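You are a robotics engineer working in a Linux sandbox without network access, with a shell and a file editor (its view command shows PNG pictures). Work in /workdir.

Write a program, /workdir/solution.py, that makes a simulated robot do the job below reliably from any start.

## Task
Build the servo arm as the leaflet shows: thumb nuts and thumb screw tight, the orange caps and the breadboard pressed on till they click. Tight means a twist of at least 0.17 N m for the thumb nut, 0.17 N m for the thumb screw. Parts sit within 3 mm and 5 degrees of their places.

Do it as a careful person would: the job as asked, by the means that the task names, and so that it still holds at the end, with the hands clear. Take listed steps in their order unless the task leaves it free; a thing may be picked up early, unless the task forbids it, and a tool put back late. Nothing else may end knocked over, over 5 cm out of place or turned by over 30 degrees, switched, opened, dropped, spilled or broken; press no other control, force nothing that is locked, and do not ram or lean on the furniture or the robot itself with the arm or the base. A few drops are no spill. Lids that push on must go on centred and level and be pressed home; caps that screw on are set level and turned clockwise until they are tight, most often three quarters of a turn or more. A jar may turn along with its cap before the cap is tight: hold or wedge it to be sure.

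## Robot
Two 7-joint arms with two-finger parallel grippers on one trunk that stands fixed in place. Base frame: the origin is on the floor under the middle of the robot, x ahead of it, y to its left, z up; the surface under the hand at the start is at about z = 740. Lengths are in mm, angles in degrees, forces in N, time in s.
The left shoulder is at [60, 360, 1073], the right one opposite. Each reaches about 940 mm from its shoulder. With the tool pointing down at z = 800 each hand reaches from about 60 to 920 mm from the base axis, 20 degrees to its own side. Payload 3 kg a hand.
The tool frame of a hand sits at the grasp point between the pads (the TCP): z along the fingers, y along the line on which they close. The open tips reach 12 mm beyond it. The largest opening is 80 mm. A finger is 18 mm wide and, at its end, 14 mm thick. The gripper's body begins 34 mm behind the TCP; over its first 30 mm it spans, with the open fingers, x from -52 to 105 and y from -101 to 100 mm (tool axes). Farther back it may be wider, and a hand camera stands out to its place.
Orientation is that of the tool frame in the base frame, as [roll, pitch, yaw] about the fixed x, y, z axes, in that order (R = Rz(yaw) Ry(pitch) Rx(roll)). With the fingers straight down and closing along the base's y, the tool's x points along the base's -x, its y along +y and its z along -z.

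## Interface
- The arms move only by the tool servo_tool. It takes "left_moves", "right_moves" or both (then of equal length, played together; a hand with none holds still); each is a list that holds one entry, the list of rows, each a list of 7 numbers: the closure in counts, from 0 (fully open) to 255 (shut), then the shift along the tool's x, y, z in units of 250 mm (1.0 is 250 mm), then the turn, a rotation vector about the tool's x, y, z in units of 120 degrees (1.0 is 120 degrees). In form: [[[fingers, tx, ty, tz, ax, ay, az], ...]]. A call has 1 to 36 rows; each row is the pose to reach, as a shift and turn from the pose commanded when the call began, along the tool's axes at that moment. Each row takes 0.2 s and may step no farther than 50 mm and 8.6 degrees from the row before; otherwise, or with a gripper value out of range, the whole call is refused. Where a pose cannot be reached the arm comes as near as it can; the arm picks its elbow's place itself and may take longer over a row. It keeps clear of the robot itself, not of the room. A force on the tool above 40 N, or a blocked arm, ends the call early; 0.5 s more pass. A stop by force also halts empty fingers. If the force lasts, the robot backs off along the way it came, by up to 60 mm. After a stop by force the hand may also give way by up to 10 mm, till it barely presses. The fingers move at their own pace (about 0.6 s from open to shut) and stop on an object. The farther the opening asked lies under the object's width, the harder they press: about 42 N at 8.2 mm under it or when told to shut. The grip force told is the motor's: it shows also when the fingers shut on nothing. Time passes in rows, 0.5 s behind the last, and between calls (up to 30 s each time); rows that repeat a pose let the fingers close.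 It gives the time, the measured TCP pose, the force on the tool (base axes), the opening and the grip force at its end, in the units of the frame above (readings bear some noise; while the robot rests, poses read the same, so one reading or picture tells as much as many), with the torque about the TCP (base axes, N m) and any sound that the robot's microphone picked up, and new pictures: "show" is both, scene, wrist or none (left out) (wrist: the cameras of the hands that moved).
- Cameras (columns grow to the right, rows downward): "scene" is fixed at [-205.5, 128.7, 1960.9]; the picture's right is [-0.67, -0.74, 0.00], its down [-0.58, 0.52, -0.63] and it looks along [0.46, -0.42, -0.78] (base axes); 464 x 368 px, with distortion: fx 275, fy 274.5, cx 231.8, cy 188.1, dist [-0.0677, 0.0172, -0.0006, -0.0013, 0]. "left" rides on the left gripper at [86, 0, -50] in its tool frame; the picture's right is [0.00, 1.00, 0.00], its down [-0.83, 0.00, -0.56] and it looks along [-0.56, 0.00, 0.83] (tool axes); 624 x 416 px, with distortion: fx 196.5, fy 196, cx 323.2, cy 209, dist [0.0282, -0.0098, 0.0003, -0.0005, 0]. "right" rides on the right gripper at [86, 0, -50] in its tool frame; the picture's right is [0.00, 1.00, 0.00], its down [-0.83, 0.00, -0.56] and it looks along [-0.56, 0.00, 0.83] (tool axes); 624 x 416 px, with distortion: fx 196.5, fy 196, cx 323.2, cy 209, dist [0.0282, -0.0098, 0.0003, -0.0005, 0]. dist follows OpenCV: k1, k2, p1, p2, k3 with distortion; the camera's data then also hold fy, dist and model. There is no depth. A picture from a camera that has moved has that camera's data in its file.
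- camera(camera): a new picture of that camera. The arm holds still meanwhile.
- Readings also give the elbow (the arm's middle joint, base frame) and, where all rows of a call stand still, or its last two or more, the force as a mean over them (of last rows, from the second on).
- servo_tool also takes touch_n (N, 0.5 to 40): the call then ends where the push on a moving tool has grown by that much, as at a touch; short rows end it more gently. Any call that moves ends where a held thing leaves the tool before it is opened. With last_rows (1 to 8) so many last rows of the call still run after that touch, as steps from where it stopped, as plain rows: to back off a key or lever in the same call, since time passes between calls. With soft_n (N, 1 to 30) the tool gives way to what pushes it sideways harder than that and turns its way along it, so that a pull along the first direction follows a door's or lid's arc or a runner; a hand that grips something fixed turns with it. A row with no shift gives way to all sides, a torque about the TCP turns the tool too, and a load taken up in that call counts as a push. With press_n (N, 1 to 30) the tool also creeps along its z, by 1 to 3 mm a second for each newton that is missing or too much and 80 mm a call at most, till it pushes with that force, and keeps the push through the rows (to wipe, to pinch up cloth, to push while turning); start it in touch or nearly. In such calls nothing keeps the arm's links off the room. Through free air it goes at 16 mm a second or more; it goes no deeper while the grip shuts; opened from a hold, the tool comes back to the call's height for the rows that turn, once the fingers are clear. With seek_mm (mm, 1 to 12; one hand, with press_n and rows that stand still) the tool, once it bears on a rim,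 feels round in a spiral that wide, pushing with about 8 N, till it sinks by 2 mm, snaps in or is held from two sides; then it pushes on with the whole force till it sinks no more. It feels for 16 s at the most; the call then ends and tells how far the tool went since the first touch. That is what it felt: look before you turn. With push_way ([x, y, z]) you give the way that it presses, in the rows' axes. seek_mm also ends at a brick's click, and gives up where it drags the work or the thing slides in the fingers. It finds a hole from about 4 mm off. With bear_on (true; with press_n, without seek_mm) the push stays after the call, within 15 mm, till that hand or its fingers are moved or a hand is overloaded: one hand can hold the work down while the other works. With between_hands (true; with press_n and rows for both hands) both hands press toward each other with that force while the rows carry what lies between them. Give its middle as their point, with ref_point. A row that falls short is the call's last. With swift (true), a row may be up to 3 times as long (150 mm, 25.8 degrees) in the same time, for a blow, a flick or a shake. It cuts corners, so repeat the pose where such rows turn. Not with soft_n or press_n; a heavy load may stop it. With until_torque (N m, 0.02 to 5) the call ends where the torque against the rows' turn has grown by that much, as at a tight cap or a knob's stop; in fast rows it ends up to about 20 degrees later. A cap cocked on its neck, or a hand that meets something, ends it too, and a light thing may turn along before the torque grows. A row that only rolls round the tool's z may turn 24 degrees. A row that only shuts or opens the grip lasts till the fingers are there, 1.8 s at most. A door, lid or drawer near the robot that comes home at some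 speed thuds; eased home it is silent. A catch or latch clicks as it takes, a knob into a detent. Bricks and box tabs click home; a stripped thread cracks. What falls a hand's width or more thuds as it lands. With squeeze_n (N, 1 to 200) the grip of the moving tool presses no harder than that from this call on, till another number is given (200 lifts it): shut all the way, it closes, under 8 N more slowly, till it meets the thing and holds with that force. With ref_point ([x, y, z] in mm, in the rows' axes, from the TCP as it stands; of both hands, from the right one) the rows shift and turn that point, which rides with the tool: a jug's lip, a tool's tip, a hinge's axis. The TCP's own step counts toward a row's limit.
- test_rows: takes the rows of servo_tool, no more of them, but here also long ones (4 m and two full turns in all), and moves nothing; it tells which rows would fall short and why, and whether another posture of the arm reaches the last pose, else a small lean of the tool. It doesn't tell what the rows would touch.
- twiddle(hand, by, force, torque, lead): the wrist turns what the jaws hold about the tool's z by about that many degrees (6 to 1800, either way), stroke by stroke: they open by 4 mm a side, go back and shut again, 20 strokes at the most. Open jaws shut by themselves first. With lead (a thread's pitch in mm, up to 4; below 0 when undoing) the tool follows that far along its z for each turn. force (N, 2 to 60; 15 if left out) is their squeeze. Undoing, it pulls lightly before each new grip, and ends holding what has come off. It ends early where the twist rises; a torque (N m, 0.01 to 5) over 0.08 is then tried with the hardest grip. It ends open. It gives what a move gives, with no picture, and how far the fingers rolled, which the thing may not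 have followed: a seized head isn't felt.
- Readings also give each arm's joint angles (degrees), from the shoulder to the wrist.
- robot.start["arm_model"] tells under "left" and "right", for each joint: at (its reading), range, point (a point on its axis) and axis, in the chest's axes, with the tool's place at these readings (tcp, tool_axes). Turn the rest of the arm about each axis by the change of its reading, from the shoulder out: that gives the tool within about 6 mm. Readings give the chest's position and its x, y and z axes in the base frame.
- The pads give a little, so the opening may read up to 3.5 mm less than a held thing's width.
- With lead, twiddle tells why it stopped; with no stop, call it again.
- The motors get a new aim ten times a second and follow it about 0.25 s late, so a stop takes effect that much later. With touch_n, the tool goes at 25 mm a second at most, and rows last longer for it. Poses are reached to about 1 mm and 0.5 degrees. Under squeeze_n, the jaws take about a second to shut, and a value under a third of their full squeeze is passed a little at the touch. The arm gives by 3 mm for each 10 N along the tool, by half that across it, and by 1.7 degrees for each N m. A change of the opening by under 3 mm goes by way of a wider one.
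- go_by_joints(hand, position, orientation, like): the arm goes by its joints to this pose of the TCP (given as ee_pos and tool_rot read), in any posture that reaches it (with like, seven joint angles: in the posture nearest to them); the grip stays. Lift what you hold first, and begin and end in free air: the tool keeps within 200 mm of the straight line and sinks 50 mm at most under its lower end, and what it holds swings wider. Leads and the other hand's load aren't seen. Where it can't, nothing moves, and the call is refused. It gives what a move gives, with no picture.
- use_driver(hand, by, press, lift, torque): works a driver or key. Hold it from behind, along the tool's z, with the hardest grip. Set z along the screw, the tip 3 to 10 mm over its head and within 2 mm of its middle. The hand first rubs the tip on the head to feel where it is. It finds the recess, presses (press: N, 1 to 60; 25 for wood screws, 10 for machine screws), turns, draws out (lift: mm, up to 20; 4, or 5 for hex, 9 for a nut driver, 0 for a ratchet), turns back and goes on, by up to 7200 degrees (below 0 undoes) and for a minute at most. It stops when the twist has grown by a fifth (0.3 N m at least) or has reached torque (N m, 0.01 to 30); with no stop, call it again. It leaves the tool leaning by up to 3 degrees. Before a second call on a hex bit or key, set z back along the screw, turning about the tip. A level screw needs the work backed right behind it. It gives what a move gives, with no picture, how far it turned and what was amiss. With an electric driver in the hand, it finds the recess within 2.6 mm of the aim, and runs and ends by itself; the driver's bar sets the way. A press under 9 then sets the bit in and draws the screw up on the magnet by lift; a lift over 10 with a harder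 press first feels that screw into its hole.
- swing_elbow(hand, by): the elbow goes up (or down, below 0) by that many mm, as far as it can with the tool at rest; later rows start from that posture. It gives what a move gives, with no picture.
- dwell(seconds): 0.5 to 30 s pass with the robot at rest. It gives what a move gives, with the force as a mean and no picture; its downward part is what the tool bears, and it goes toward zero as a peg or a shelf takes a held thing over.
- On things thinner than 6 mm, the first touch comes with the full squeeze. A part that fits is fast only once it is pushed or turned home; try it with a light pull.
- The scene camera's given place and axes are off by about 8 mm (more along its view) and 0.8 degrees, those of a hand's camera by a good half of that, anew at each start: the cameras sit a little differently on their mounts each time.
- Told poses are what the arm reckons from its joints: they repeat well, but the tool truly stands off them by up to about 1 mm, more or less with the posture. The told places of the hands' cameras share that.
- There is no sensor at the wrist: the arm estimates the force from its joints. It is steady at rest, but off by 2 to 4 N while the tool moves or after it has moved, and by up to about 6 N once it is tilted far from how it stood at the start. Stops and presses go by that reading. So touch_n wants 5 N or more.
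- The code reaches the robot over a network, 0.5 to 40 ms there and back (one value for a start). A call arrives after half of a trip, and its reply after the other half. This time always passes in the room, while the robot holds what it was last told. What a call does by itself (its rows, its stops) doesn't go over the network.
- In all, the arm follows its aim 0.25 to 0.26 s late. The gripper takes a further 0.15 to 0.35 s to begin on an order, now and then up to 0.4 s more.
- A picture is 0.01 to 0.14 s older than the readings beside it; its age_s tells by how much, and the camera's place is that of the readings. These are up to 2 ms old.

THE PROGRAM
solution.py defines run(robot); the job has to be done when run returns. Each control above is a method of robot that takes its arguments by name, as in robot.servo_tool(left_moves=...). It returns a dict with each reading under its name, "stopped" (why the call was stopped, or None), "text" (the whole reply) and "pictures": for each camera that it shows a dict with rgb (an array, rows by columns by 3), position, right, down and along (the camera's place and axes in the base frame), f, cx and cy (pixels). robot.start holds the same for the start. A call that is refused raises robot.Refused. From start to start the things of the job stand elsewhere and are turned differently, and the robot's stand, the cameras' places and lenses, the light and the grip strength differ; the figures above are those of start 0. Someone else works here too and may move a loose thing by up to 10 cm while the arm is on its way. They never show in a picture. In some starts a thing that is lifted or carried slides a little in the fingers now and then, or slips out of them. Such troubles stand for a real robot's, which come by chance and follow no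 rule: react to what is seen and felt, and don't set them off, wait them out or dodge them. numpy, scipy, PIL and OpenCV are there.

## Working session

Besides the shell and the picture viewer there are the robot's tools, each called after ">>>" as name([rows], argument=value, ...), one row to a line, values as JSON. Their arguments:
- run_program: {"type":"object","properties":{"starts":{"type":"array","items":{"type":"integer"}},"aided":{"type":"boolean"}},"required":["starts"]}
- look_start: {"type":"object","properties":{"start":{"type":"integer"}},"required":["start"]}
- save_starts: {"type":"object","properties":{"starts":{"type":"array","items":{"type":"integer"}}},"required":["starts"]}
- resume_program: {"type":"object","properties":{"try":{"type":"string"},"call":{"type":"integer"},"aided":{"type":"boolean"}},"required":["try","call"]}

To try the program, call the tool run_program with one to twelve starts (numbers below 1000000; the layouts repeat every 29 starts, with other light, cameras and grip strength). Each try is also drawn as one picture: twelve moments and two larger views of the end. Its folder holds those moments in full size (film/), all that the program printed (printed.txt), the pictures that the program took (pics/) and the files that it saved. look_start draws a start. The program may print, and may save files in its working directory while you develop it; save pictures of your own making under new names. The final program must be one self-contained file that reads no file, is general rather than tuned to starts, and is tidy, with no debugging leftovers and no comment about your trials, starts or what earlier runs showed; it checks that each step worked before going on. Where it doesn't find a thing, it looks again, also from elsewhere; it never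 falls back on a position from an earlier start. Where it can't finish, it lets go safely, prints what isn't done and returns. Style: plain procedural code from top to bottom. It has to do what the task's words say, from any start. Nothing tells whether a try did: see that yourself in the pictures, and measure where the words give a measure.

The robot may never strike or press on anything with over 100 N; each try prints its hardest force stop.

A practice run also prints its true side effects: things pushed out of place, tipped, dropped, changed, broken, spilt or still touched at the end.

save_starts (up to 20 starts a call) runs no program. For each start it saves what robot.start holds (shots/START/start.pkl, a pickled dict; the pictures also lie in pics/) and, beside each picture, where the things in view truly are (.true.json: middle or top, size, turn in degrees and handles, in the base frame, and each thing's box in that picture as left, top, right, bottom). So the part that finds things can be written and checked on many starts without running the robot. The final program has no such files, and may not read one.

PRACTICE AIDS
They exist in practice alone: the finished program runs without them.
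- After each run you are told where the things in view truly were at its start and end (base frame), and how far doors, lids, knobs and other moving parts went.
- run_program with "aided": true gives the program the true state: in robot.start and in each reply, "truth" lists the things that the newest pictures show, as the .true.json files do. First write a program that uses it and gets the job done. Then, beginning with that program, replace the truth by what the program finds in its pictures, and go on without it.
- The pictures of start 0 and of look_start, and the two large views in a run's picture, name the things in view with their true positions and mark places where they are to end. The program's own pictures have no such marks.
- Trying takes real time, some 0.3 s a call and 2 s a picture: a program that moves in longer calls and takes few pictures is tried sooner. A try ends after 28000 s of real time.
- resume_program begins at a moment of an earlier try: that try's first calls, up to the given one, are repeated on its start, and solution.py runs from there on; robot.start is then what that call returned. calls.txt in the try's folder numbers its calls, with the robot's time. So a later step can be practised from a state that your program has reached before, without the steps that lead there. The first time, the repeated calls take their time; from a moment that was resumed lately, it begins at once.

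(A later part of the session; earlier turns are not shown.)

View /workdir/view/last.png

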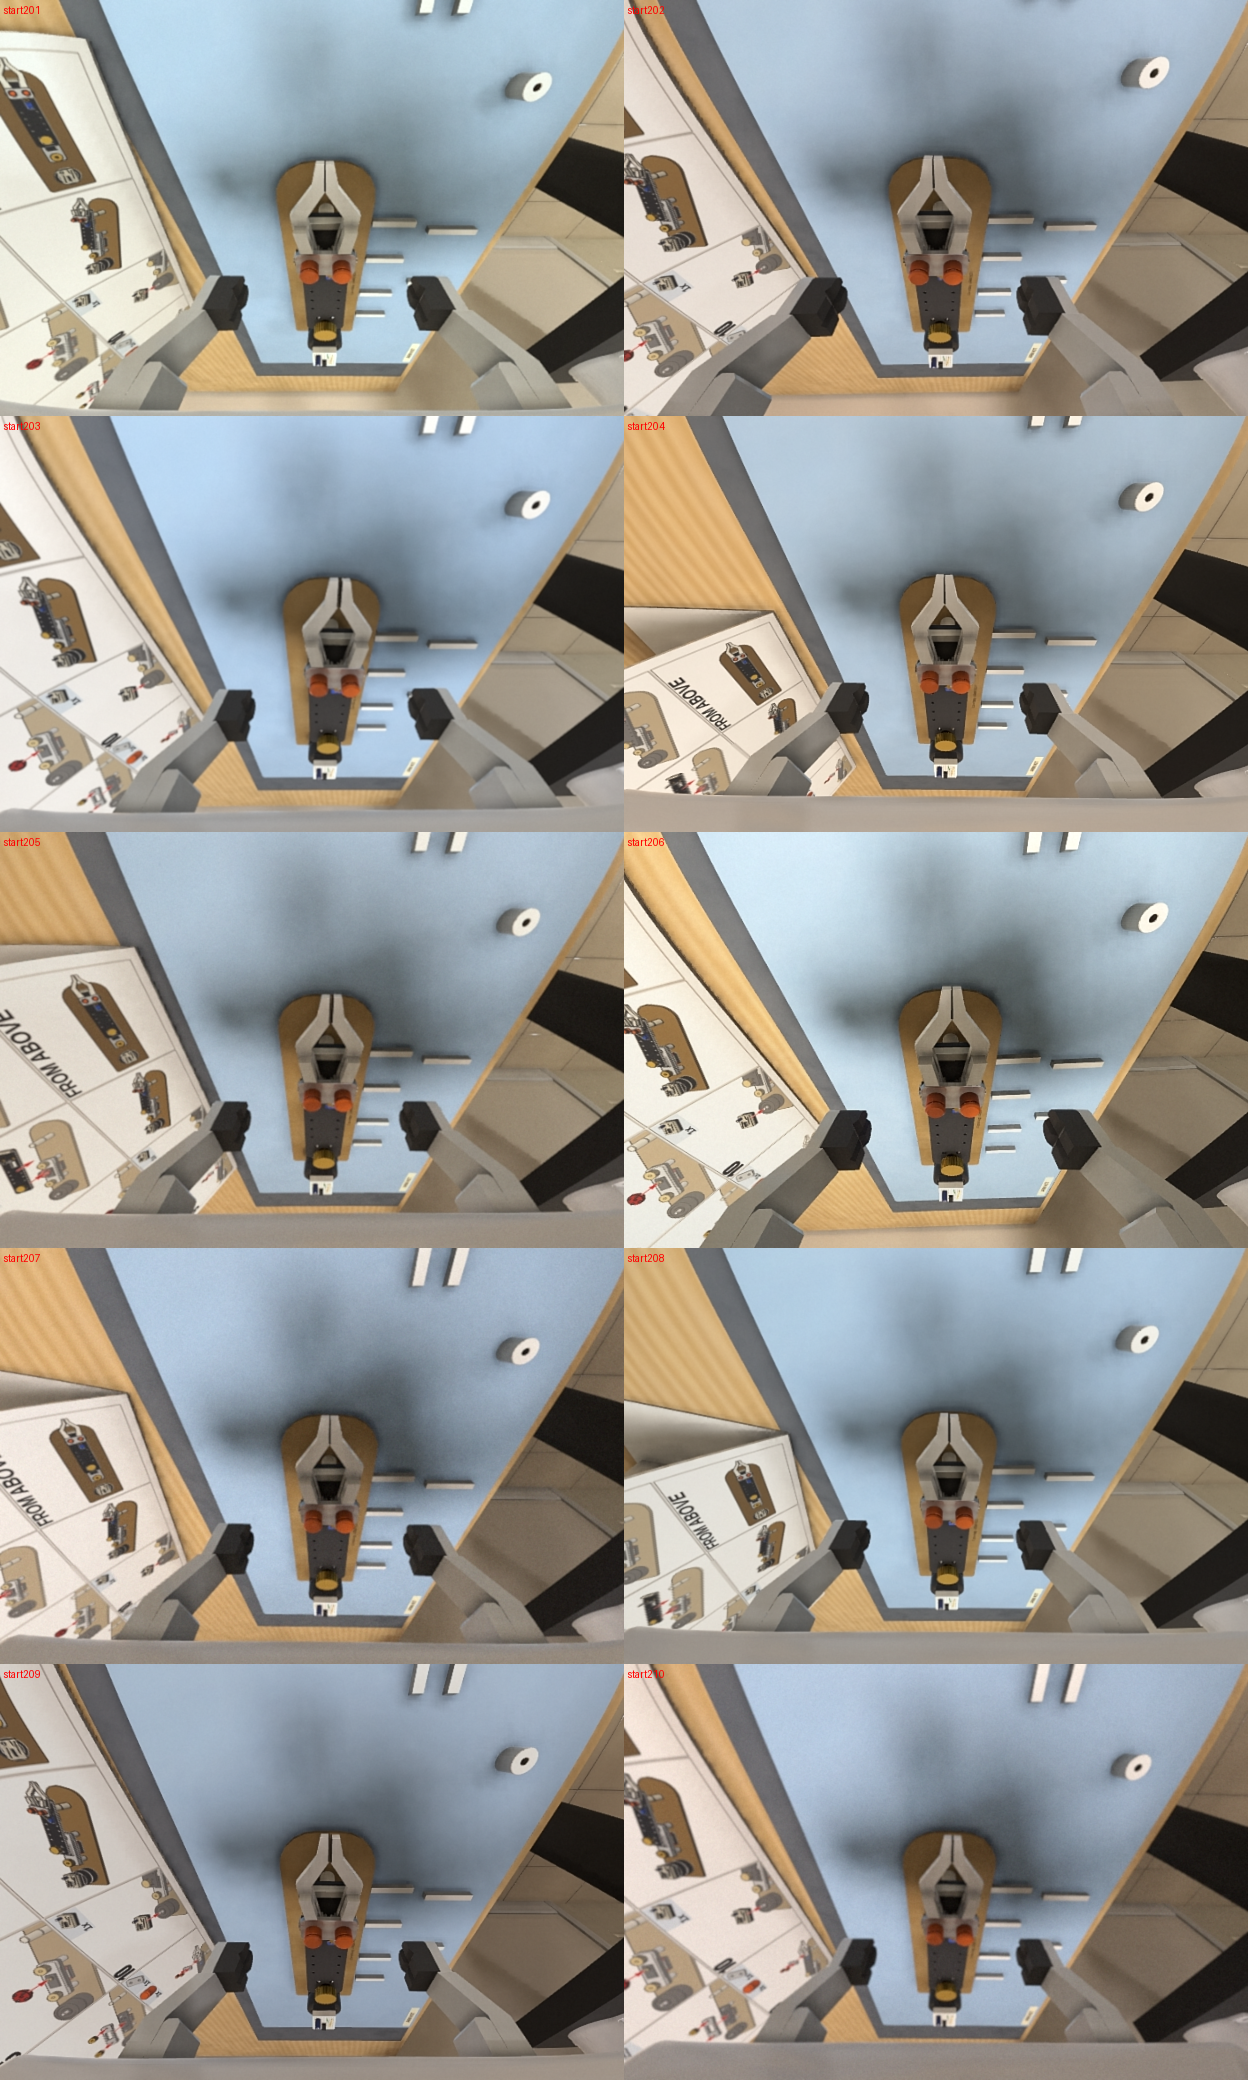

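```bash
cd /workdir; sed -n 1,420p solution.py
```

```text
"""Builds the servo arm from the kit on the mat, in the order of its leaflet.

Lengths are in mm and angles in degrees; a pose is a 4 x 4 matrix. A part's frame lies in the
middle of its underside, with x along its length. A hand's frame is its tool frame turned over:
z points away from the finger tips, y is the line on which they close, the camera is on the -x side.
Pixels are complex numbers (column + 1j * row). Parts are found and measured by fitting the edges
of their models to the pictures of the hand cameras.
"""
import contextlib
import itertools
import re

import cv2
import numpy as np
from numpy.linalg import inv, norm
from scipy.spatial import KDTree
from scipy.spatial.transform import Rotation


class Trouble(Exception):
    """The job cannot go on."""


class Dropped(Exception):
    """A part has left the fingers."""


# ------------------------------------------------------------------ poses

def pose(x=0, y=0, z=0, yaw=0, pitch=0, roll=0):
    matrix = np.eye(4)
    matrix[:3, :3] = Rotation.from_euler('xyz', [roll, pitch, yaw], degrees=True).as_matrix()
    matrix[:3, 3] = x, y, z
    return matrix


def nudge(vector):
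    """The pose given by a shift and a rotation vector."""
    matrix = pose(*vector[:3])
    matrix[:3, :3] = Rotation.from_rotvec(vector[3:], degrees=True).as_matrix()
    return matrix


def as_vector(matrix):
    return np.r_[matrix[:3, 3], Rotation.from_matrix(matrix[:3, :3]).as_rotvec(degrees=True)]


def carry(matrix, points):
    return points @ matrix[:3, :3].T + matrix[:3, 3]


def raised(matrix, by):
    return pose(z=by) @ matrix


def yaw_of(matrix):
    return np.degrees(np.arctan2(matrix[1, 0], matrix[0, 0]))


def pitch_of(matrix):
    """How far a frame is turned about its own y from standing as upright as it can."""
    return np.degrees(np.arctan2(-matrix[2, 0], matrix[2, 2]))


def upright(matrix, within=1):
    return matrix[2, 2] > np.cos(np.radians(within))


def wrap(angle, period=360):
    return (angle + period / 2) % period - period / 2


def grid(*axes):
    return np.array(list(itertools.product(*axes)), float)


def span(half, step):
    count = int(round(half / step))
    return np.arange(-count, count + 1) * step


# ------------------------------------------------------------------ the kit

def ring(radius, x=0, y=0):
    angles = np.arange(28) * np.pi / 14
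    return np.c_[x + radius * np.cos(angles), y + radius * np.sin(angles)]


def oblong(length, width, x=0, y=0, back=0, front=0):
    """A rectangle whose corners at -x and +x are rounded by `back` and `front`."""
    corners = []
    for k, (sx, sy, radius) in enumerate(((1, 1, front), (-1, 1, back), (-1, -1, back), (1, -1, front))):
        angles = np.radians(90 * k + np.linspace(0, 90, 7 if radius else 1))
        corners.append(np.c_[x + sx * (length / 2 - radius) + radius * np.cos(angles),
                             y + sy * (width / 2 - radius) + radius * np.sin(angles)])
    return np.vstack(corners)


def gear(teeth, root, tip, x, y, phase=0):
    corners = []
    for k, (radius, side) in itertools.product(range(teeth), ((root, -1), (tip, -0.6), (tip, 0.6), (root, 1))):
        angle = np.radians(phase + k * 360 / teeth) + side / radius
        corners.append((x + radius * np.cos(angle), y + radius * np.sin(angle)))
    return np.array(corners)


def prism(outline, low, high, shows='', holes=()):
    """An upright solid. `shows` names its edges that a camera sees from above: top, bottom, sides."""
    outline = np.array(outline, float)
    hull = cv2.convexHull(outline.astype(np.float32))[:, 0].astype(float)
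    normals = (np.roll(hull, -1, 0) - hull)[:, ::-1] * [1, -1]
    normals /= norm(normals, axis=1, keepdims=True)
    faces = np.vstack([np.c_[normals, np.zeros(len(hull)), -(normals * hull).sum(1)],
                       [0, 0, 1, -high], [0, 0, -1, low]])
    return dict(outline=outline, low=low, high=high, shows=shows, holes=holes, faces=faces)


def pin(radius, x, y, low, high):
    """A round pin with a chamfered tip."""
    return [prism(ring(radius, x, y), low, high - 1, 's'), prism(ring(radius - 1.05, x, y), high - 1, high, 't')]


def underside(z, *outlines):
    """Outlines that show only from below."""
    return [prism(outline, z, z + 0.1, 'b') for outline in outlines]


def plate(low, high):
    return prism(oblong(108, 36, back=5, front=5), low, high, 'tb', [ring(3.5, 42), ring(3.5, -42), oblong(41, 21)])


def claw_finger(side):
    arm = [(-21.7, -7.65), (9.65, -10.8), (30.1, 3.95), (45.4, 7.3), (45.45, 11.85), (26.95, 11.95), (7.5, 0.4),
           (-21.7, 6.35)]
    tab = [(-17.5, -4.8), (1.7, -8.3), (1.7, 0.45), (-17.5, 4.25)]
    return [prism(gear(20, 10.76, 13.04, -34.4, 1.15 * side, -4.5 * side), 0, 6, 't', [ring(3.3, -34.4, 1.15 * side)]),
            prism((np.array(arm) * [1, side])[::side], 0, 6, 't'),
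            prism((np.array(tab) * [1, side])[::side], 6, 14, 't')]


SHAPES = {
    'base': [prism(oblong(329.6, 103.9, back=6, front=40), 0, 8.85, 'tb'), *pin(5, -125, 0, 9, 58),
             *pin(3, -62, 0, 9, 53), *pin(3, 22, 0, 9, 53), prism(ring(4, 112), 9, 25, 's')],
    'boom': [prism(oblong(173.2, 43.9, back=7.5, front=3), 0, 5, 'tb',
                   [ring(2.6, -68.5), oblong(24, 13, 31, -6)]
                   + [ring(2.5, x - 68.5, y) for x, y in grid((-8, 8), (-8, 8))]
                   + [ring(1.55, x, y) for x, y in grid(np.arange(-40.5, 8, 16), (-14, 14))]),
             prism(oblong(6, 42, 83.5), 5, 12.4, 'tbs'),
             prism(ring(4.65, 53.5, 12), 5, 12, 't'), *pin(3, 53.5, 12, 12, 30.5),
             prism(ring(4.65, 53.5, -12), 5, 12, 't'), *pin(3, 53.5, -12, 12, 30.5)],
    'clamp': [plate(2.5, 8), *(prism(oblong(23.6, 36, x, 0, 5, 5), 0, 2.5, 'b') for x in (-42.2, 42.2)),
              *underside(0, ring(3.5, 42), ring(3.5, -42))],
    'mount': [plate(0, 5)],
    'counterweight': [prism(ring(27.35), 1, 19.1, 'tbs'), prism(ring(26), 19.1, 20, '', [ring(6.4)])],
    'breadboard': [prism(oblong(46.9, 34.9), 9.1, 16.8, 'tbs'), prism(oblong(46.9, 34.9), 0, 9.1),
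                   prism(oblong(19.5, 7, -7.7), 16.8, 19.8, 't'), prism(ring(3.3, 15, 9), 16.8, 29, 'ts')],
    'pan servo': [prism(oblong(39.5, 19.7), 0, 35.7, 'tbs'),
                  prism(oblong(54, 18), 26, 28.4, 't', [ring(1.9, x, y) for x, y in grid((-24, 24), (-5, 5))]),
                  prism(oblong(8, 8, 10), 36.7, 44, 'ts', [ring(2.1, 10)])],
    'right claw finger': claw_finger(1),
    'left claw finger': claw_finger(-1),
    'cover': [prism(oblong(24, 46, back=5, front=5), 0, 4, 'tb', [ring(3.5, 0, 12), ring(3.5, 0, -12)])],
    'horn': [prism(ring(16), 7.3, 11.7, 'tbs', [ring(2.7)]), prism(ring(9.6), 0, 7.3),
             *underside(0, ring(9.1), oblong(8.6, 8.6)),
             *(prism(ring(1.1, x, y), 11.7, 17, 'ts') for x, y in grid((-8, 8), (-8, 8)))],
    'claw servo': [prism(oblong(22.5, 11.8), 0, 21.7, 'tbs'), prism(oblong(32, 11.4), 16.4, 18.4, 't'),
                   prism(gear(10, 4.5, 6.5, 5.5, 0), 22.7, 29.5, 't'), prism(ring(1.95, 5.5), 29.5, 30.3, 't')],
    'thumb screw': [prism(ring(12.3), 21, 31, 'tbs'), prism(ring(7), 16, 21), prism(ring(2), 0, 16),
                    *underside(16, ring(6.5)), *underside(0, ring(1.6))],
    'thumb nut': [prism(ring(12.25), 5, 14, 'tbs', [ring(3.1)]), prism(ring(7), 0, 5),
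                  *underside(0, ring(6.5), ring(3.1))],
    'glide post': [prism(ring(8), 0, 23.5, 'tbs'), prism(ring(8), 23.5, 24.9), prism(ring(8), 24.9, 52, 'tbs'),
                   prism(ring(7), 52, 53), *underside(0, ring(4.3))],
    'cap': [prism(ring(7), 0.6, 10.5, 'tbs'), prism(ring(5.5), 10.5, 13), *underside(0.6, ring(3.1))],
    'sleeve': [prism(ring(7.8), 0.2, 23.85, 'tbs', [ring(3.4)])],
}


def walk(outline, step):
    """Evenly spaced points of an outline, and its direction there."""
    corners = np.vstack([outline, outline[:1]])
    sides = np.diff(corners, axis=0)
    run = np.r_[0, np.cumsum(norm(sides, axis=1))]
    count = max(8, int(run[-1] / step))
    at = (np.arange(count) + 0.5) * run[-1] / count
    k = np.searchsorted(run, at) - 1
    ways = sides[k] / np.diff(run)[k, None]
    return corners[k] + ways * (at - run[k])[:, None], ways


def edge_table(shape):
    """Rows of point, direction, the normals of the two faces that meet there, and the prism's number."""
    rows = []
    for k, solid in enumerate(shape):
        low, high, shows = solid['low'], solid['high'], solid['shows']
        loops = [(hole, z, up, up > 0) for z, up in ((high, 1), (low, -1)) for hole in solid['holes']]
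        loops += [(solid['outline'], high, 1, True)] * ('t' in shows)
        loops += [(solid['outline'], low, -1, 'b' in shows)] * ('t' in shows or 'b' in shows)
        for outline, z, up, from_the_side in loops:
            for (x, y), (dx, dy) in zip(*walk(outline, 1.3)):
                rows.append([x, y, z, dx, dy, 0, dy * from_the_side, -dx * from_the_side, 0, 0, 0, up, k])
        if 's' in shows:
            sides = np.roll(solid['outline'], -1, 0) - solid['outline']
            for (x, y), (ax, ay), (bx, by) in zip(solid['outline'], np.roll(sides, 1, 0), sides):
                for z in np.arange(low + 0.9, high, 1.8):
                    rows.append([x, y, z, 0, 0, 1, ay, -ax, 0, by, -bx, 0, k])
    return np.array(rows)


def top_points(shape):
    """Points all over a shape's upper faces: what a hand from above could meet."""
    points = []
    for solid in shape:
        inner = grid(span(170, 8), span(56, 8), [solid['high']])
        inside = (inner @ solid['faces'][:-2, :3].T + solid['faces'][:-2, 3]).max(1) < 0
        rim = walk(solid['outline'], 3)[0]
        points += [inner[inside], np.c_[rim, np.full(len(rim), solid['high'])]]
    return np.vstack(points)


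def corner_points(shape):
    return np.vstack([np.insert(solid['outline'], 2, solid[end], 1) for solid in shape for end in ('low', 'high')])


def hand_shape(width):
    """What of a hand stands in its camera's view."""
    fingers = [prism(oblong(20, thick, 0, side * (width + thick) / 2), low, high)
               for side in (-1, 1) for thick, low, high in ((15, -10, 7), (28, 7, 34))]
    return fingers + [prism(oblong(48, 206), 31, 90)]


EDGES = {kind: edge_table(shape) for kind, shape in SHAPES.items()}
CORNERS = {kind: corner_points(shape) for kind, shape in SHAPES.items()}
TOPS = {kind: top_points(shape) for kind, shape in SHAPES.items()}

# The edges of an open finger's pad that stand out in its camera's view, in the hand's frame.
PAD_EDGES = np.array([[(8.8, 41, 5.9), (8.8, 48.4, 5.9)], [(8.8, 48.4, 6), (-8.8, 48.4, 6)],
                      [(-8.8, 49.4, 6), (-8.8, 49.4, -9)], [(-8.8, 49, -9.1), (-8.8, 41, -9.1)]])
# Turns that leave a part as it was; 0 stands for any.
SYMMETRY = {'mount': 180, 'clamp': 180, 'cover': 180, 'horn': 90, 'counterweight': 0, 'thumb screw': 0,
            'thumb nut': 0, 'glide post': 0, 'cap': 0, 'sleeve': 0}
# Parts that are the same upside down.
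REVERSIBLE = ('counterweight', 'sleeve', 'mount', 'cover')
# Parts that come on rests or in a holder, and how far that lifts them.
PROPPED = {'mount': 8, 'clamp': 8, 'boom': 8, 'cover': 8, 'thumb screw': 2}

# Grasps, as x, y and height of the finger tips on the part, the hand's turn on it (None: any), and the width.
GRASPS = {
    'base': (22, 0, 25, None, 6),
    'counterweight': (0, 0, 9, None, 56),
    'sleeve': (0, 0, 10, None, 16),
    'glide post': (0, 0, 32, None, 16),
    'mount': (0, 0, 1.4, 0, 36),
    'pan servo': (0, 0, 27.2, 0, 19.7),
    'clamp': (0, 0, 2.6, 0, 36),
    'thumb nut': (0, 0, 5, None, 24.5),
    'horn': (0, 0, 4, None, 32),
    'boom': (-15, 0, -3, 0, 44),
    'thumb screw': (0, 0, 23, None, 24.6),
    'claw servo': (-7.5, 0, 17.4, 0, 11.8),
    'right claw finger': (-5, -2.7, 8.5, -10.7, 8.7),
    'left claw finger': (-5, 2.7, 8.5, 10.7, 8.7),
    'cover': (0, 0, 0.7, 0, 46),
    'cap': (0, 0, 6.3, None, 14),
    'breadboard': (0, 0, 5, 0, 35),
}
# More grasps, to get a part out of a tight corner or back on its feet.
SPARE_GRASPS = {
    'counterweight': [(0, 0, 15, None, 56)],
    'sleeve': [(0, 0, z, None, 16) for z in (1, 18)],
    'glide post': [(0, 0, z, None, 16) for z in (5, 20, 45)],
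    'mount': [(x, 0, 1.4, 0, 36) for x in (-48, -36, -24, 24, 36, 48)],
    'pan servo': [(x, 0, 31, 0, 19.7) for x in span(16, 16)] + [(0, 0, z, 90, 39.5) for z in (12, 30)]
    + [(10, 0, 39, turn, 8) for turn in (0, 90)],
    'clamp': [(x, 0, z, 0, 36) for x, z in grid(span(48, 12), (-2.5, 4.5))],
    'thumb nut': [(0, 0, 10, None, 24.5)],
    'horn': [(0, 0, 8.7, None, 32)],
    'boom': [(x, 0, 1, 0, 44) for x in span(60, 12)],
    'thumb screw': [(0, 0, 27, None, 24.6), (0, 0, 2, None, 4)],
    'claw servo': [(0, 0, z, 90, 22.5) for z in (6, 19)] + [(5.5, 0, 24, None, 12.5)],
    'right claw finger': [(-34.4, 1.15, 2, None, 25.5)],
    'left claw finger': [(-34.4, -1.15, 2, None, 25.5)],
    'cover': [(x, 0, 1, 0, 46) for x in (-8, 8)] + [(0, y, 1, 90, 24) for y in span(16, 8)],
    'cap': [(0, 0, 2, None, 14)],
    'breadboard': [(x, 0, 12, 0, 35) for x in span(16, 16)] + [(0, y, 12, 90, 47) for y in span(10, 10)],
}
# The leaflet: each part, the part that guides it, its place on that one, and how far it slides down to get there.
STEPS = [dict(zip(('kind', 'host', 'place', 'slide'), row)) for row in (
    ('counterweight', 'base', (-125, 0, 9), 49),
    ('counterweight', 'base', (-125, 0, 29), 29),
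    ('sleeve', 'base', (-62, 0, 9), 44),
    ('sleeve', 'base', (22, 0, 9), 44),
    ('glide post', 'base', (112, 0, 9), 19),
    ('mount', 'base', (-20, 0, 33), 20),
    ('pan servo', 'mount', (0, 0, -21), 26),
    ('clamp', 'base', (-20, 0, 38), 15),
    ('thumb nut', 'base', (-62, 0, 46), 7),
    ('thumb nut', 'base', (22, 0, 46), 7),
    ('horn', 'clamp', (10, 0, 12.3), 5.7),
    ('boom', 'horn', (68.5, 0, 11.7), 5.3),
    ('thumb screw', 'boom', (-68.5, 0, -11), 16),
    ('claw servo', 'boom', (31, -6, -11.4), 16.4),
    ('right claw finger', 'boom', (87.9, -13.15, 12), 18.5),
    ('left claw finger', 'boom', (87.9, 13.15, 12), 18.5),
    ('cover', 'boom', (53.5, 0, 18), 12.5),
    ('cap', 'boom', (53.5, -12, 22), 8.5),
    ('cap', 'boom', (53.5, 12, 22), 8.5),
    ('breadboard', 'base', (-125, 0, 49), 9),
)]

# Threaded parts: how far above its place each meets its thread, and the thread's pitch.
THREAD = {'thumb nut': 6, 'thumb screw': 4.5}
PITCH = {'thumb nut': 1, 'thumb screw': 0.7}
PRESSED = ('cap', 'breadboard')
# Where to try, in a part's own frame, when it bears on an edge.
PECKS = ((0, 0), (1.3, 0), (-1.3, 0), (0, 1.3), (0, -1.3), (1.1, 1.1), (-1.1, -1.1), (1.1, -1.1), (-1.1, 1.1))
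# Parts that can swing once they are on: the pivot, and how far they are likely to go.
SWINGS = {'boom': (-68.5, 0, 0.7), 'right claw finger': (-34.4, 1.15, 3), 'left claw finger': (-34.4, -1.15, 3)}

# ------------------------------------------------------------------ the robot

HANDS = ('left', 'right')
SIDE = {'left': 1, 'right': -1}
FLIP = np.diag([-1.0, 1, -1, 1])
TIP = 12
HAND_CORNERS = np.vstack([grid((-9, 9), (-40, 40), [-TIP]), grid((-32, 32), (-103, 103), [34]),
                          grid((-107, 53), (-22, 22), [34])])

machine = None
reading = None                     # the robot's latest reply
closure = {'left': 0, 'right': 0}  # what each gripper was last told
mounts = {}                        # each camera's pose on its hand
parts = []                         # each with its kind, pose and state: loose, held or built
built = {}                         # the part of each kind that went on last
misses = []                        # the hand poses at which a grasp has failed
drops = {}                         # where a part of each kind last left the fingers
phantoms = []                      # the parts that a close look did not bear out
sounds = []                        # what the microphone has picked up
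first_pictures = []                # the mat as it was at the start
mat = {}                           # its height, the outline of the kit, the rests, and what lay on them


def hand_pose(hand):
    roll, pitch, yaw = reading[hand + '_tool_rot']
    return pose(*reading[hand + '_ee_pos'], yaw, pitch, roll) @ FLIP


def shoulder_to_wrist(hand, place):
    return place[:3, 3] + 207 * place[:3, 2] - (60, 360 * SIDE[hand], 1073)


def wrist_turn(hand, place):
    """How far the last joint stands from the middle of its range."""
    x, y, _ = shoulder_to_wrist(hand, place)
    return wrap(yaw_of(place) - np.degrees(np.arctan2(y, x)) + 45 * SIDE[hand])


def reach_to_spare(hand, place):
    wrist = shoulder_to_wrist(hand, place)
    along = wrist @ place[:3, 2]
    return 719 - np.hypot(along, np.sqrt(wrist @ wrist - along ** 2) - 88)


def servo(hand, places, **options):
    """Takes a hand through a list of poses, one row each."""
    global reading
    back = inv(hand_pose(hand) @ FLIP)
    rows = [[closure[hand], *(as_vector(back @ place @ FLIP) / np.repeat([250, 120], 3)).tolist()] for place in places]
    reading = machine.servo_tool(**{hand + '_moves': [rows]}, **options)
    sounds.extend(re.findall(r'\w+', ' '.join(re.findall(r'heard: (.*)', reading['text']))))
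    load = held_by(hand)
    if load and load is not built['base'] and closure[hand] == 255:
        if reading[hand + '_gripper_width'] < 0.5 * load['width']:
            forget(load)
            drops[load['kind']] = hand_pose(hand)[:2, 3]
            raise Dropped('The ' + load['kind'] + ' has slipped out of the fingers.')
    return not reading['stopped']


def move(hand, target, step=40, rest=0, **options):
    """Moves a hand straight to a pose, `step` mm a row, turning the way that its wrist can."""
    start = hand_pose(hand)
    turn = wrap(yaw_of(target) - yaw_of(start))
    turn += 360 * round((wrist_turn(hand, target) - wrist_turn(hand, start) - turn) / 360)
    first, last = (as_vector(pose(yaw=-yaw_of(place)) @ place) for place in (start, target))
    lean = last[3:] - first[3:]
    shift = target[:3, 3] - start[:3, 3]
    count = int(max(norm(shift) / step, (abs(turn) + norm(lean)) / 8)) + 1
    places = [pose(*start[:3, 3] + share * shift, yaw_of(start) + share * turn)
              @ nudge(np.r_[0, 0, 0, first[3:] + share * lean]) for share in np.arange(1, count + 1) / count]
    places += [target] * rest
    return all(servo(hand, places[k:k + 20], **options) for k in range(0, len(places), 20))


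def settle(hand, target, within=0.35):
    """Moves to a pose and works off what the joints' friction leaves."""
    move(hand, target, step=10, rest=1)
    for _ in range(4):
        error = as_vector(inv(hand_pose(hand)) @ target)
        if norm(error[:2]) < within and abs(error[2]) < 0.8 and norm(error[3:]) < 0.6:
            break
        servo(hand, [hand_pose(hand) @ nudge(0.7 * error)])


def counts(width):
    return round(255 * (1 - width / 80))


def set_fingers(hand, width):
    closure[hand] = counts(width)
    servo(hand, [hand_pose(hand)] * 3)


def held_by(hand):
    return next((part for part in parts if part['state'] == 'held' and part['hand'] == hand), None)


def all_but(part):
    return [other for other in parts if other is not part]
```

```bash
cd /workdir; sed -n 421,820p solution.py
```

```text
def forget(part):
    parts[:] = all_but(part)


def loose(kind):
    return [part for part in parts if part['kind'] == kind and part['state'] == 'loose']


def standing_points(things):
    return np.vstack([carry(part['pose'], TOPS[part['kind']]) for part in things if part['state'] != 'held']
                     + [mat['rests']])


def lowest(place, points=HAND_CORNERS):
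    return carry(place, points)[:, 2].min()


def dip(place):
    """How much too low a hand's pose is for the mat."""
    return max(0, mat['height'] + 0.6 - lowest(place))


def travel(hand, target):
    """Goes to a pose over the top of everything on the mat, with the hand about upright on the way."""
    load, start, points = held_by(hand), hand_pose(hand), HAND_CORNERS
    if load:
        points = np.vstack([points, carry(load['grip'], CORNERS[load['kind']])])
    hang = max(place[2, 3] - lowest(place, points) for place in (start, target, pose()))
    height = max(standing_points(parts)[:, 2].max() + hang + 14, start[2, 3] - 40, target[2, 3])
    if height > start[2, 3] + 2:
        move(hand, raised(start, height - start[2, 3]), step=20)
    if not (upright(start, 12) and upright(target, 12)):
        for place in (start, target):
            move(hand, pose(*place[:2, 3], height, yaw_of(place)), step=30)
    move(hand, raised(target, height - target[2, 3]), step=30 if load else 45)
    if height > target[2, 3] + 2:
        move(hand, target, step=20)


def park(hand):
    """Takes a hand up and to its own side, out of the other's way."""
    if SIDE[hand] * hand_pose(hand)[1, 3] < 400 or hand_pose(hand)[2, 3] < mat['height'] + 150:
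        travel(hand, pose(560, 430 * SIDE[hand], mat['height'] + 190))


def take_over(hand):
    park(HANDS[hand == 'left'])


# ------------------------------------------------------------------ pictures

def prepare(picture, hand, place):
    """Readies a picture taken by `hand` from the hand pose `place`."""
    image = cv2.GaussianBlur(picture['rgb'].astype(np.float32), (0, 0), 0.6)
    lens = [float(value) for value in (picture['f'], picture['fy'], picture['cx'], picture['cy'], *picture['dist'])]
    return dict(image=image, field=edge_field(image), lens=lens, hand=hand, place=place,
                shape=hand_shape(reading[hand + '_gripper_width']), open=np.ones_like(image[..., 0]), screens=())


def edge_field(image):
    """How the edges of an image run, whatever their contrast: twice their angle, as a complex number."""
    dx = cv2.Sobel(image, cv2.CV_32F, 1, 0) / 8
    dy = cv2.Sobel(image, cv2.CV_32F, 0, 1) / 8
    xx, yy, xy = (np.einsum('ijk,ijk->ij', a, b) for a, b in ((dx, dx), (dy, dy), (dx, dy)))
    return (xx - yy + 2j * xy) / (xx + yy + 30)


def camera_of(picture):
    return picture['place'] @ mounts[picture['hand']]


def project(picture, points):
    fx, fy, cx, cy, k1, k2, p1, p2, k3 = picture['lens']
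    seen = carry(inv(camera_of(picture)).astype(points.dtype), points)
    ray = (seen[..., 0] + 1j * seen[..., 1]) / np.maximum(seen[..., 2], 1)
    r2 = np.minimum(abs(ray) ** 2, 4.5)
    skew = p2 + 1j * p1
    ray = ray * (1 + k1 * r2 + k2 * r2 ** 2 + k3 * r2 ** 3) + 2 * skew * r2 + np.conj(skew) * ray ** 2 * (r2 < 4.5)
    return fx * ray.real + cx + 1j * (fy * ray.imag + cy)


def sample(image, pixels, how=cv2.INTER_LINEAR):
    if np.iscomplexobj(image):
        return sample(image.view(np.float32).reshape(*image.shape, 2), pixels, how) @ np.array([1, 1j], np.complex64)
    return cv2.remap(image, pixels.real.astype(np.float32), pixels.imag.astype(np.float32), how)


def hidden(solid, points, eye):
    """Which points a prism hides from the eye, all in the prism's frame."""
    start = points @ solid['faces'][:, :3].T + solid['faces'][:, 3] + 0.1
    rate = (eye - points) @ solid['faces'][:, :3].T
    share = -start / np.where(abs(rate) < 1e-9, 1e-9, rate)
    return np.where(rate < 0, share, 0).max(1) < np.where(rate < 0, 1, share).min(1)


def in_sight(picture, points, others):
    """Which points lie in the picture, and behind neither the hand nor any of the other parts."""
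    height, width = picture['field'].shape
    pixels = project(picture, points)
    clear = (abs(pixels.real - width / 2) < width / 2 - 6) & (abs(pixels.imag - height / 2) < height / 2 - 6)
    eye = camera_of(picture)[:3, 3]
    screens = [(picture['shape'], picture['place'])] + [(SHAPES[part['kind']], part['pose']) for part in others]
    for shape, place in screens:
        local, local_eye = carry(inv(place), points), carry(inv(place), eye)
        for solid in shape:
            low = np.r_[solid['outline'].min(0), solid['low']]
            high = np.r_[solid['outline'].max(0), solid['high']]
            near = clear & (np.maximum(local, local_eye) > low).all(1) & (np.minimum(local, local_eye) < high).all(1)
            if near.any():
                clear[near] = ~hidden(solid, local[near], local_eye)
    return clear


def edges_facing(kind, eye):
    """The edges of a part by itself that an eye sees, in the part's frame."""
    edges = EDGES[kind]
    first, second = (((eye - edges[:, :3]) * edges[:, k:k + 3]).sum(1) > 0 for k in (6, 9))
    keep = np.where(edges[:, 5] == 1, first != second, first | second)
    for k, solid in enumerate(SHAPES[kind]):
        keep &= (edges[:, 12] == k) | ~hidden(solid, edges[:, :3], eye)
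    return edges[keep]


def sighting(picture, kind, place, movers=(), others=(), within=260):
    """The edges that a picture should show of a part. `movers` are the (key, frame) pairs that may shift it."""
    eye = camera_of(picture)[:3, 3]
    edges = edges_facing(kind, carry(inv(place), eye))
    points, ways = carry(place, edges[:, :3]), edges[:, 3:6] @ place[:3, :3].T
    keep = (norm(points - eye, axis=1) < within) & in_sight(picture, points, others)
    return dict(picture=picture, points=points[keep], ways=ways[keep], movers=list(movers))


def motion(movers, shifts):
    """The motion, in the room's frame, that shifts give to a sighting with these movers."""
    total = np.eye(4)
    for key, frame in movers:
        if key in shifts:
            total = total @ frame @ nudge(shifts[key]) @ inv(frame)
    return total


def outline_in_picture(seen, shifts):
    """A sighting's points, their pixels, the edges' normals there, and pixels per mm along the edges."""
    points = carry(motion(seen['movers'], shifts), seen['points'])
    pixels = project(seen['picture'], points)
    along = (project(seen['picture'], points + 0.01 * seen['ways']) - pixels) / 0.01
    return points, pixels, 1j * along / abs(along), abs(along)


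def nearest_edges(picture, pixels, normals, window):
    """How far along each normal the picture's edge lies, and how strong it is."""
    steps = span(window + 1, 0.5)
    profile = sum(sample(picture['image'], pixels[:, None] + normals[:, None] * (steps + side), cv2.INTER_CUBIC)
                  for side in (-0.7j, 0.7j)) / 2
    slope = norm(profile[:, 2:] - profile[:, :-2], axis=2)
    before, here, after = slope[:, :-2], slope[:, 1:-1], slope[:, 2:]
    merit = (here >= after) * (here > before) * np.sqrt(here) * np.exp(-1.4 * (steps[2:-2] / window) ** 2)
    best = np.arange(len(pixels)), merit.argmax(1)
    bend = np.minimum(before[best] - 2 * here[best] + after[best], -1e-6)
    offsets = steps[2:-2][best[1]] + np.clip(0.25 * (before[best] - after[best]) / bend, -0.5, 0.5)
    return offsets, here[best] * (merit[best] > 0)


def fit(sightings, slack, shifts=(), windows=(3.5, 3, 2.5, 2, 1.5, 1.5)):
    """The shifts that lay the sightings on their pictures' edges; `slack` is how far each is likely to go."""
    keys = list(slack)
    spread = np.maximum(np.concatenate([slack[key] for key in keys]), 1e-3)
    start = np.concatenate([dict(shifts).get(key, np.zeros(6)) for key in keys])
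    now = start.copy()
    for window in windows:
        shifts = dict(zip(keys, now.reshape(-1, 6)))
        matrix, vector = np.diag(spread ** -2.0), (start - now) / spread ** 2
        for seen in sightings:
            if len(seen['points']) < 5:
                continue
            points, pixels, normals, scale = outline_in_picture(seen, shifts)
            offsets, strength = nearest_edges(seen['picture'], pixels, normals, window)
            weights = np.clip((strength - 3) / 15, 0, 1) * np.minimum(scale / 1.5, 1)
            weights /= 2 + 32 * (offsets / window) ** 2
            pull = np.stack([((project(seen['picture'], points + 0.01 * axis) - pixels) / normals).real / 0.01
                             for axis in np.eye(3)], 1)
            rates = np.zeros((len(points), len(now)))
            for key, frame in seen['movers']:
                k = 6 * keys.index(key)
                rates[:, k:k + 3] = pull @ frame[:3, :3]
                rates[:, k + 3:k + 6] = np.radians(np.cross(points - frame[:3, 3], pull)) @ frame[:3, :3]
            matrix += rates.T @ (rates * weights[:, None])
            vector += rates.T @ (offsets * weights)
        now = now + np.linalg.solve(matrix, vector)
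    return dict(zip(keys, now.reshape(-1, 6)))


def sweep(sightings, key, trials, shifts=()):
    """Of many trial shifts of one mover, the one with which the sightings suit their pictures best."""
    turns = Rotation.from_rotvec(trials[:, 3:], degrees=True).as_matrix()
    merit, count = np.zeros(len(trials)), 1
    for seen in sightings:
        if len(seen['points']) < 5:
            continue
        frame = dict(seen['movers'])[key]
        every = 1 + len(seen['points']) // 150
        points, _, normals, _ = (values[::every] for values in outline_in_picture(seen, shifts))
        moved = carry(frame, carry(inv(frame), points) @ turns.transpose(0, 2, 1) + trials[:, None, :3])
        merit += every * (sample(seen['picture']['field'], project(seen['picture'], moved)) @ normals ** -2).real
        count += len(seen['points'])
    return trials[np.argmax(merit / count - 0.002 * norm(trials, axis=1))]


def support(sightings, shifts):
    """The share of the sightings' edges that the pictures bear out."""
    hits = [np.zeros(5)]
    for seen in sightings:
        if len(seen['points']) >= 5:
            _, pixels, normals, _ = outline_in_picture(seen, shifts)
            offsets, strength = nearest_edges(seen['picture'], pixels, normals, 1.5)
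            agree = (sample(seen['picture']['field'], pixels[:, None])[:, 0] / normals ** 2).real
            hits.append((abs(offsets) < 0.8) & (strength > 4) & (agree > 0.1))
    return np.concatenate(hits).mean()


# ------------------------------------------------------------------ finding parts

# From where the left hand photographs its half of the mat: x, y and yaw. The right hand mirrors it.
VIEWS = ((670, 250, 0), (790, 230, 0), (760, 110, -90), (660, 180, -90), (660, 40, 0), (740, -10, -30))


def told_camera(picture):
    return np.vstack([np.array([picture[key] for key in ('right', 'down', 'along', 'position')]).T, (0, 0, 0, 1)])


def take_picture(hand):
    servo(hand, [hand_pose(hand)], show='wrist')
    return prepare(reading['pictures'][hand], hand, hand_pose(hand))


def level_field(pictures, area, z):
    """The edges that lie at height z, as a map of the area merged from the pictures."""
    xs, ys = np.meshgrid(*area)
    points = np.dstack([xs, ys, np.full(xs.shape, z)]).astype(np.float32)
    coarse = cv2.resize(points, None, fx=0.2, fy=0.2)
    total, weights = 0, 0.1
    for picture in pictures:
        away = camera_of(picture)[:3, 3] - coarse
        weight = (away[..., 2] * 200 / norm(away, axis=2) ** 2) ** 3
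        weight *= in_sight(picture, coarse.reshape(-1, 3), picture['screens']).reshape(weight.shape)
        weight = cv2.resize(weight.astype(np.float32), xs.shape[::-1])
        pixels = project(picture, points)
        total = total + weight * edge_field(sample(picture['image'], pixels)) * sample(picture['open'], pixels)
        weights = weights + weight
    field = total / weights
    return cv2.GaussianBlur(np.dstack([field.real, field.imag]), (0, 0), 0.7)


def new_edges(pictures, before, area, z):
    """The map of the edges at height z, without those that the earlier pictures show too."""
    field = level_field(pictures, area, z)
    if before:
        old = level_field(before, area, z)
        field -= old * np.clip((field * old).sum(2) / ((old * old).sum(2) + 1e-6), 0, 1.5)[..., None]
    return field


def without_known_edges(picture):
    """The picture with the edges of the known parts and the rests struck out, and blind behind the parts."""
    mask = np.ones_like(picture['open'])
    rests = np.vstack([mat['rests'] - (0, 0, down) for down in (0, 4, 8)])
    known = [sighting(picture, part['kind'], part['pose'], (), all_but(part), 400)['points'] for part in parts]
    pixels = project(picture, np.vstack([*known, rests[in_sight(picture, rests, parts)]]))
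    mask[pixels.imag.round().astype(int), pixels.real.round().astype(int)] = 0
    return dict(picture, open=cv2.erode(mask, np.ones((4, 4))), screens=list(parts))


def likely_places(kind, lie, pictures, area, fields, before=()):
    """Where a part that lies like this best suits the edges that were not there before, as (merit, pose) pairs."""
    edges = edges_facing(kind, carry(inv(lie), np.array([0, 0, 1e5])))
    edges = edges[np.minimum(*((edges[:, 3:6] * np.roll(edges[:, 3:6], k, 0)).sum(1) for k in (-1, 1))) > 0.6]
    points, ways = carry(lie, edges[:, :3]), edges[:, 3:6] @ lie[:2, :3].T @ (1, 1j)
    points, ways = points[abs(ways) > 0.6], ways[abs(ways) > 0.6]
    spacing = 2 if upright(lie) else 4
    levels = spacing * np.round(points[:, 2] / spacing)
    pitch = area[0][1] - area[0][0]
    spots, twists = points[:, :2] @ (1, 1j) / pitch, -(ways / abs(ways)) ** 2
    half = int(abs(spots).max()) + 2
    free = np.ones((len(area[1]), len(area[0])), np.float32)
    for part in parts:
        tops = carry(part['pose'], TOPS[part['kind']])
        if part['state'] != 'held' and np.median(tops[:, 2]) > np.median(levels) - 3:
            cells = (tops[:, :2] - (area[0][0], area[1][0])) / pitch
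            cv2.fillConvexPoly(free, cv2.convexHull(cells.astype(np.int32)), 0)
    free = cv2.erode(free, np.ones((3, 3)))[..., None]
    period = (SYMMETRY.get(kind, 360) or 1) if upright(lie) else 360
    found = []
    for yaw in np.arange(0, period, 120 / half):
        turn, merit = np.exp(1j * np.radians(yaw)), 0
        for level in np.unique(levels):
            here = levels == level
            if here.mean() < 0.08:
                continue
            if level not in fields:
                fields[level] = new_edges(pictures, before, area, level)
            stencil = np.zeros((2 * half + 1, 2 * half + 1), np.complex64)
            cells = np.round(spots[here] * turn + half * (1 + 1j))
            np.add.at(stencil, (cells.imag.astype(int), cells.real.astype(int)), twists[here] * turn ** 2)
            padded = cv2.copyMakeBorder(fields[level] * free, half, half, half, half, cv2.BORDER_CONSTANT)
            merit = merit + cv2.matchTemplate(padded, np.dstack([stencil.real, stencil.imag]), cv2.TM_CCORR)
        peaks = (merit == cv2.dilate(merit, np.ones((9, 9)))) & (merit > 0.5 * merit.max())
        found += [(merit[i, j] / len(spots), area[0][j], area[1][i], yaw) for i, j in zip(*np.nonzero(peaks))]
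    kept = []
    for merit, x, y, yaw in sorted(found, reverse=True):
        if all(np.hypot(x - a, y - b) > 8 or abs(wrap(yaw - c, min(period, 180))) > 30 for _, a, b, c in kept):
            kept.append((merit, x, y, yaw))
        if len(kept) == (3 if half > 30 else 14):
            break
    return [(merit, pose(x, y, 0, yaw + flip) @ lie) for merit, x, y, yaw in kept
            for flip in ((0, 180) if period == 360 and upright(lie) else (0,))]


def misfit(kind, place, others):
    """What speaks against a part's pose, from 0 to 1: it floats, or reaches into the mat or into the others."""
    points = EDGES[kind][:, :3]
    core = carry(place, 0.7 * points + 0.3 * points.mean(0))
    inside = np.zeros(len(core), bool)
    for part in others:
        local = carry(inv(part['pose']), core)
        for solid in SHAPES[part['kind']]:
            inside |= (local @ solid['faces'][:, :3].T + solid['faces'][:, 3]).max(1) < 0
    gap = lowest(place, CORNERS[kind]) - mat['height']
    if gap > 9:
        gap = KDTree(standing_points(others)).query(carry(place, np.vstack([CORNERS[kind], points])))[0].min()
    return 0.7 * inside.mean() if -2.5 < gap < 9 else 1


def middle_of(kind, place):
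    return carry(place, EDGES[kind][:, :3].mean(0))


def alike(kind, place, other):
    return norm(middle_of(kind, place) - middle_of(kind, other)) < 9 and place[:3, 2] @ other[:3, 2] > 0.9


def check_place(kind, place, pictures, others, fallen=False):
    """Fits a part near a pose in the pictures that show it best: how well they bear it out, and its pose."""
    middle = pose(*middle_of(kind, place))
    distances = [norm(camera_of(picture)[:3, 3] - middle[:3, 3]) for picture in pictures]
    views = [(sighting(pictures[k], kind, place, [('part', middle)], others, 400), distances[k])
             for k in np.argsort(distances)[:6]]
    views = [seen for seen, _ in sorted(views, key=lambda view: -len(view[0]['points']) / view[1] ** 2)[:4]]
    turn = 5 if SYMMETRY.get(kind, 360) or not upright(place) else 0
    trials = grid(span(4.5, 1.5), span(4.5, 1.5), span(3 * fallen, 1.5), [0], [0], span(2 * turn, 5))
    slack = {'part': (3, 3, 0.3 + 3 * fallen, 8 * fallen, 8 * fallen, turn)}
    shifts = fit(views, slack, {'part': sweep(views, 'part', trials)}, (3, 2.5, 2, 1.5))
    place = middle @ nudge(shifts['part'] * (1, 1, fallen, 1, 1, 1)) @ inv(middle) @ place
    doubt = sum(part['kind'] == kind and alike(kind, place, part['pose']) for part in phantoms)
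    return support(views, shifts) - misfit(kind, place, others) - 0.12 * doubt, place


def find(kind, pictures, area, fields, least=0.48):
    """Adds a part of this kind that the pictures show standing on the mat and that is not known yet."""
    for lift in {PROPPED.get(kind, 0): None, 0: None}:
        places = likely_places(kind, pose(z=mat['height'] + lift), pictures, area, fields)
        merit, place = max((check_place(kind, place, pictures, parts) for _, place in places),
                           key=lambda result: result[0], default=(0, None))
        if merit > least:
            parts.append(dict(kind=kind, pose=place, state='loose'))
            return True
    return False


def lies_of(kind):
    """How a part may have landed: upright on anything, aslant over an edge, on its side or on its head."""
    top = standing_points(parts)[:, 2].max()
    yield from (pose(z=z) for z in np.arange(mat['height'], top, 4))
    if SYMMETRY.get(kind, 360) < 180:
        lies = [pose(pitch=pitch) @ pose(yaw=spin) for pitch in (20, 40, 65, 90, 115, 150, 180)
                for spin in ((0, 30, 60) if SYMMETRY[kind] else [0])]
    else:
        length = np.ptp(CORNERS[kind][:, 0])
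        lies = [pose(roll=roll) for roll in (18, -18, 45, -45, 70, -70, 90, -90, 115, -115, 155, -155, 180)]
        lies += [pose(0, 0, 0, 0, side * min(18, 900 / length), roll) for side, roll in grid((-1, 1), (0, 180))]
        lies += [pose(pitch=pitch) for pitch in (45, -45, 90, -90) if length < 60]
    for lie, floor in itertools.product(lies, (0, 8)):
        if lie[2, 2] > -0.1 or kind not in REVERSIBLE:
            yield raised(lie, mat['height'] + floor - lowest(lie, CORNERS[kind]))


def climb(kind, merit, place, pictures):
    """Rocks a fallen part's pose about, and keeps whatever the pictures bear out better."""
    for angle, axis in itertools.product((90, 22, 22, 22, 10), np.vstack([np.eye(3), -np.eye(3)])):
        middle = place @ pose(*middle_of(kind, pose()))
        trial = middle @ nudge(np.r_[0, 0, 0, angle * axis]) @ inv(middle) @ place
        result = check_place(kind, trial, pictures, parts, fallen=True)
        if result[0] > merit + 0.01:
            merit, place = result
    return merit, place


def find_fallen(kind, pictures, area):
    """Adds a part of this kind that is not known yet, however it lies."""
    found, fields, struck = [], {}, [without_known_edges(picture) for picture in pictures]
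```

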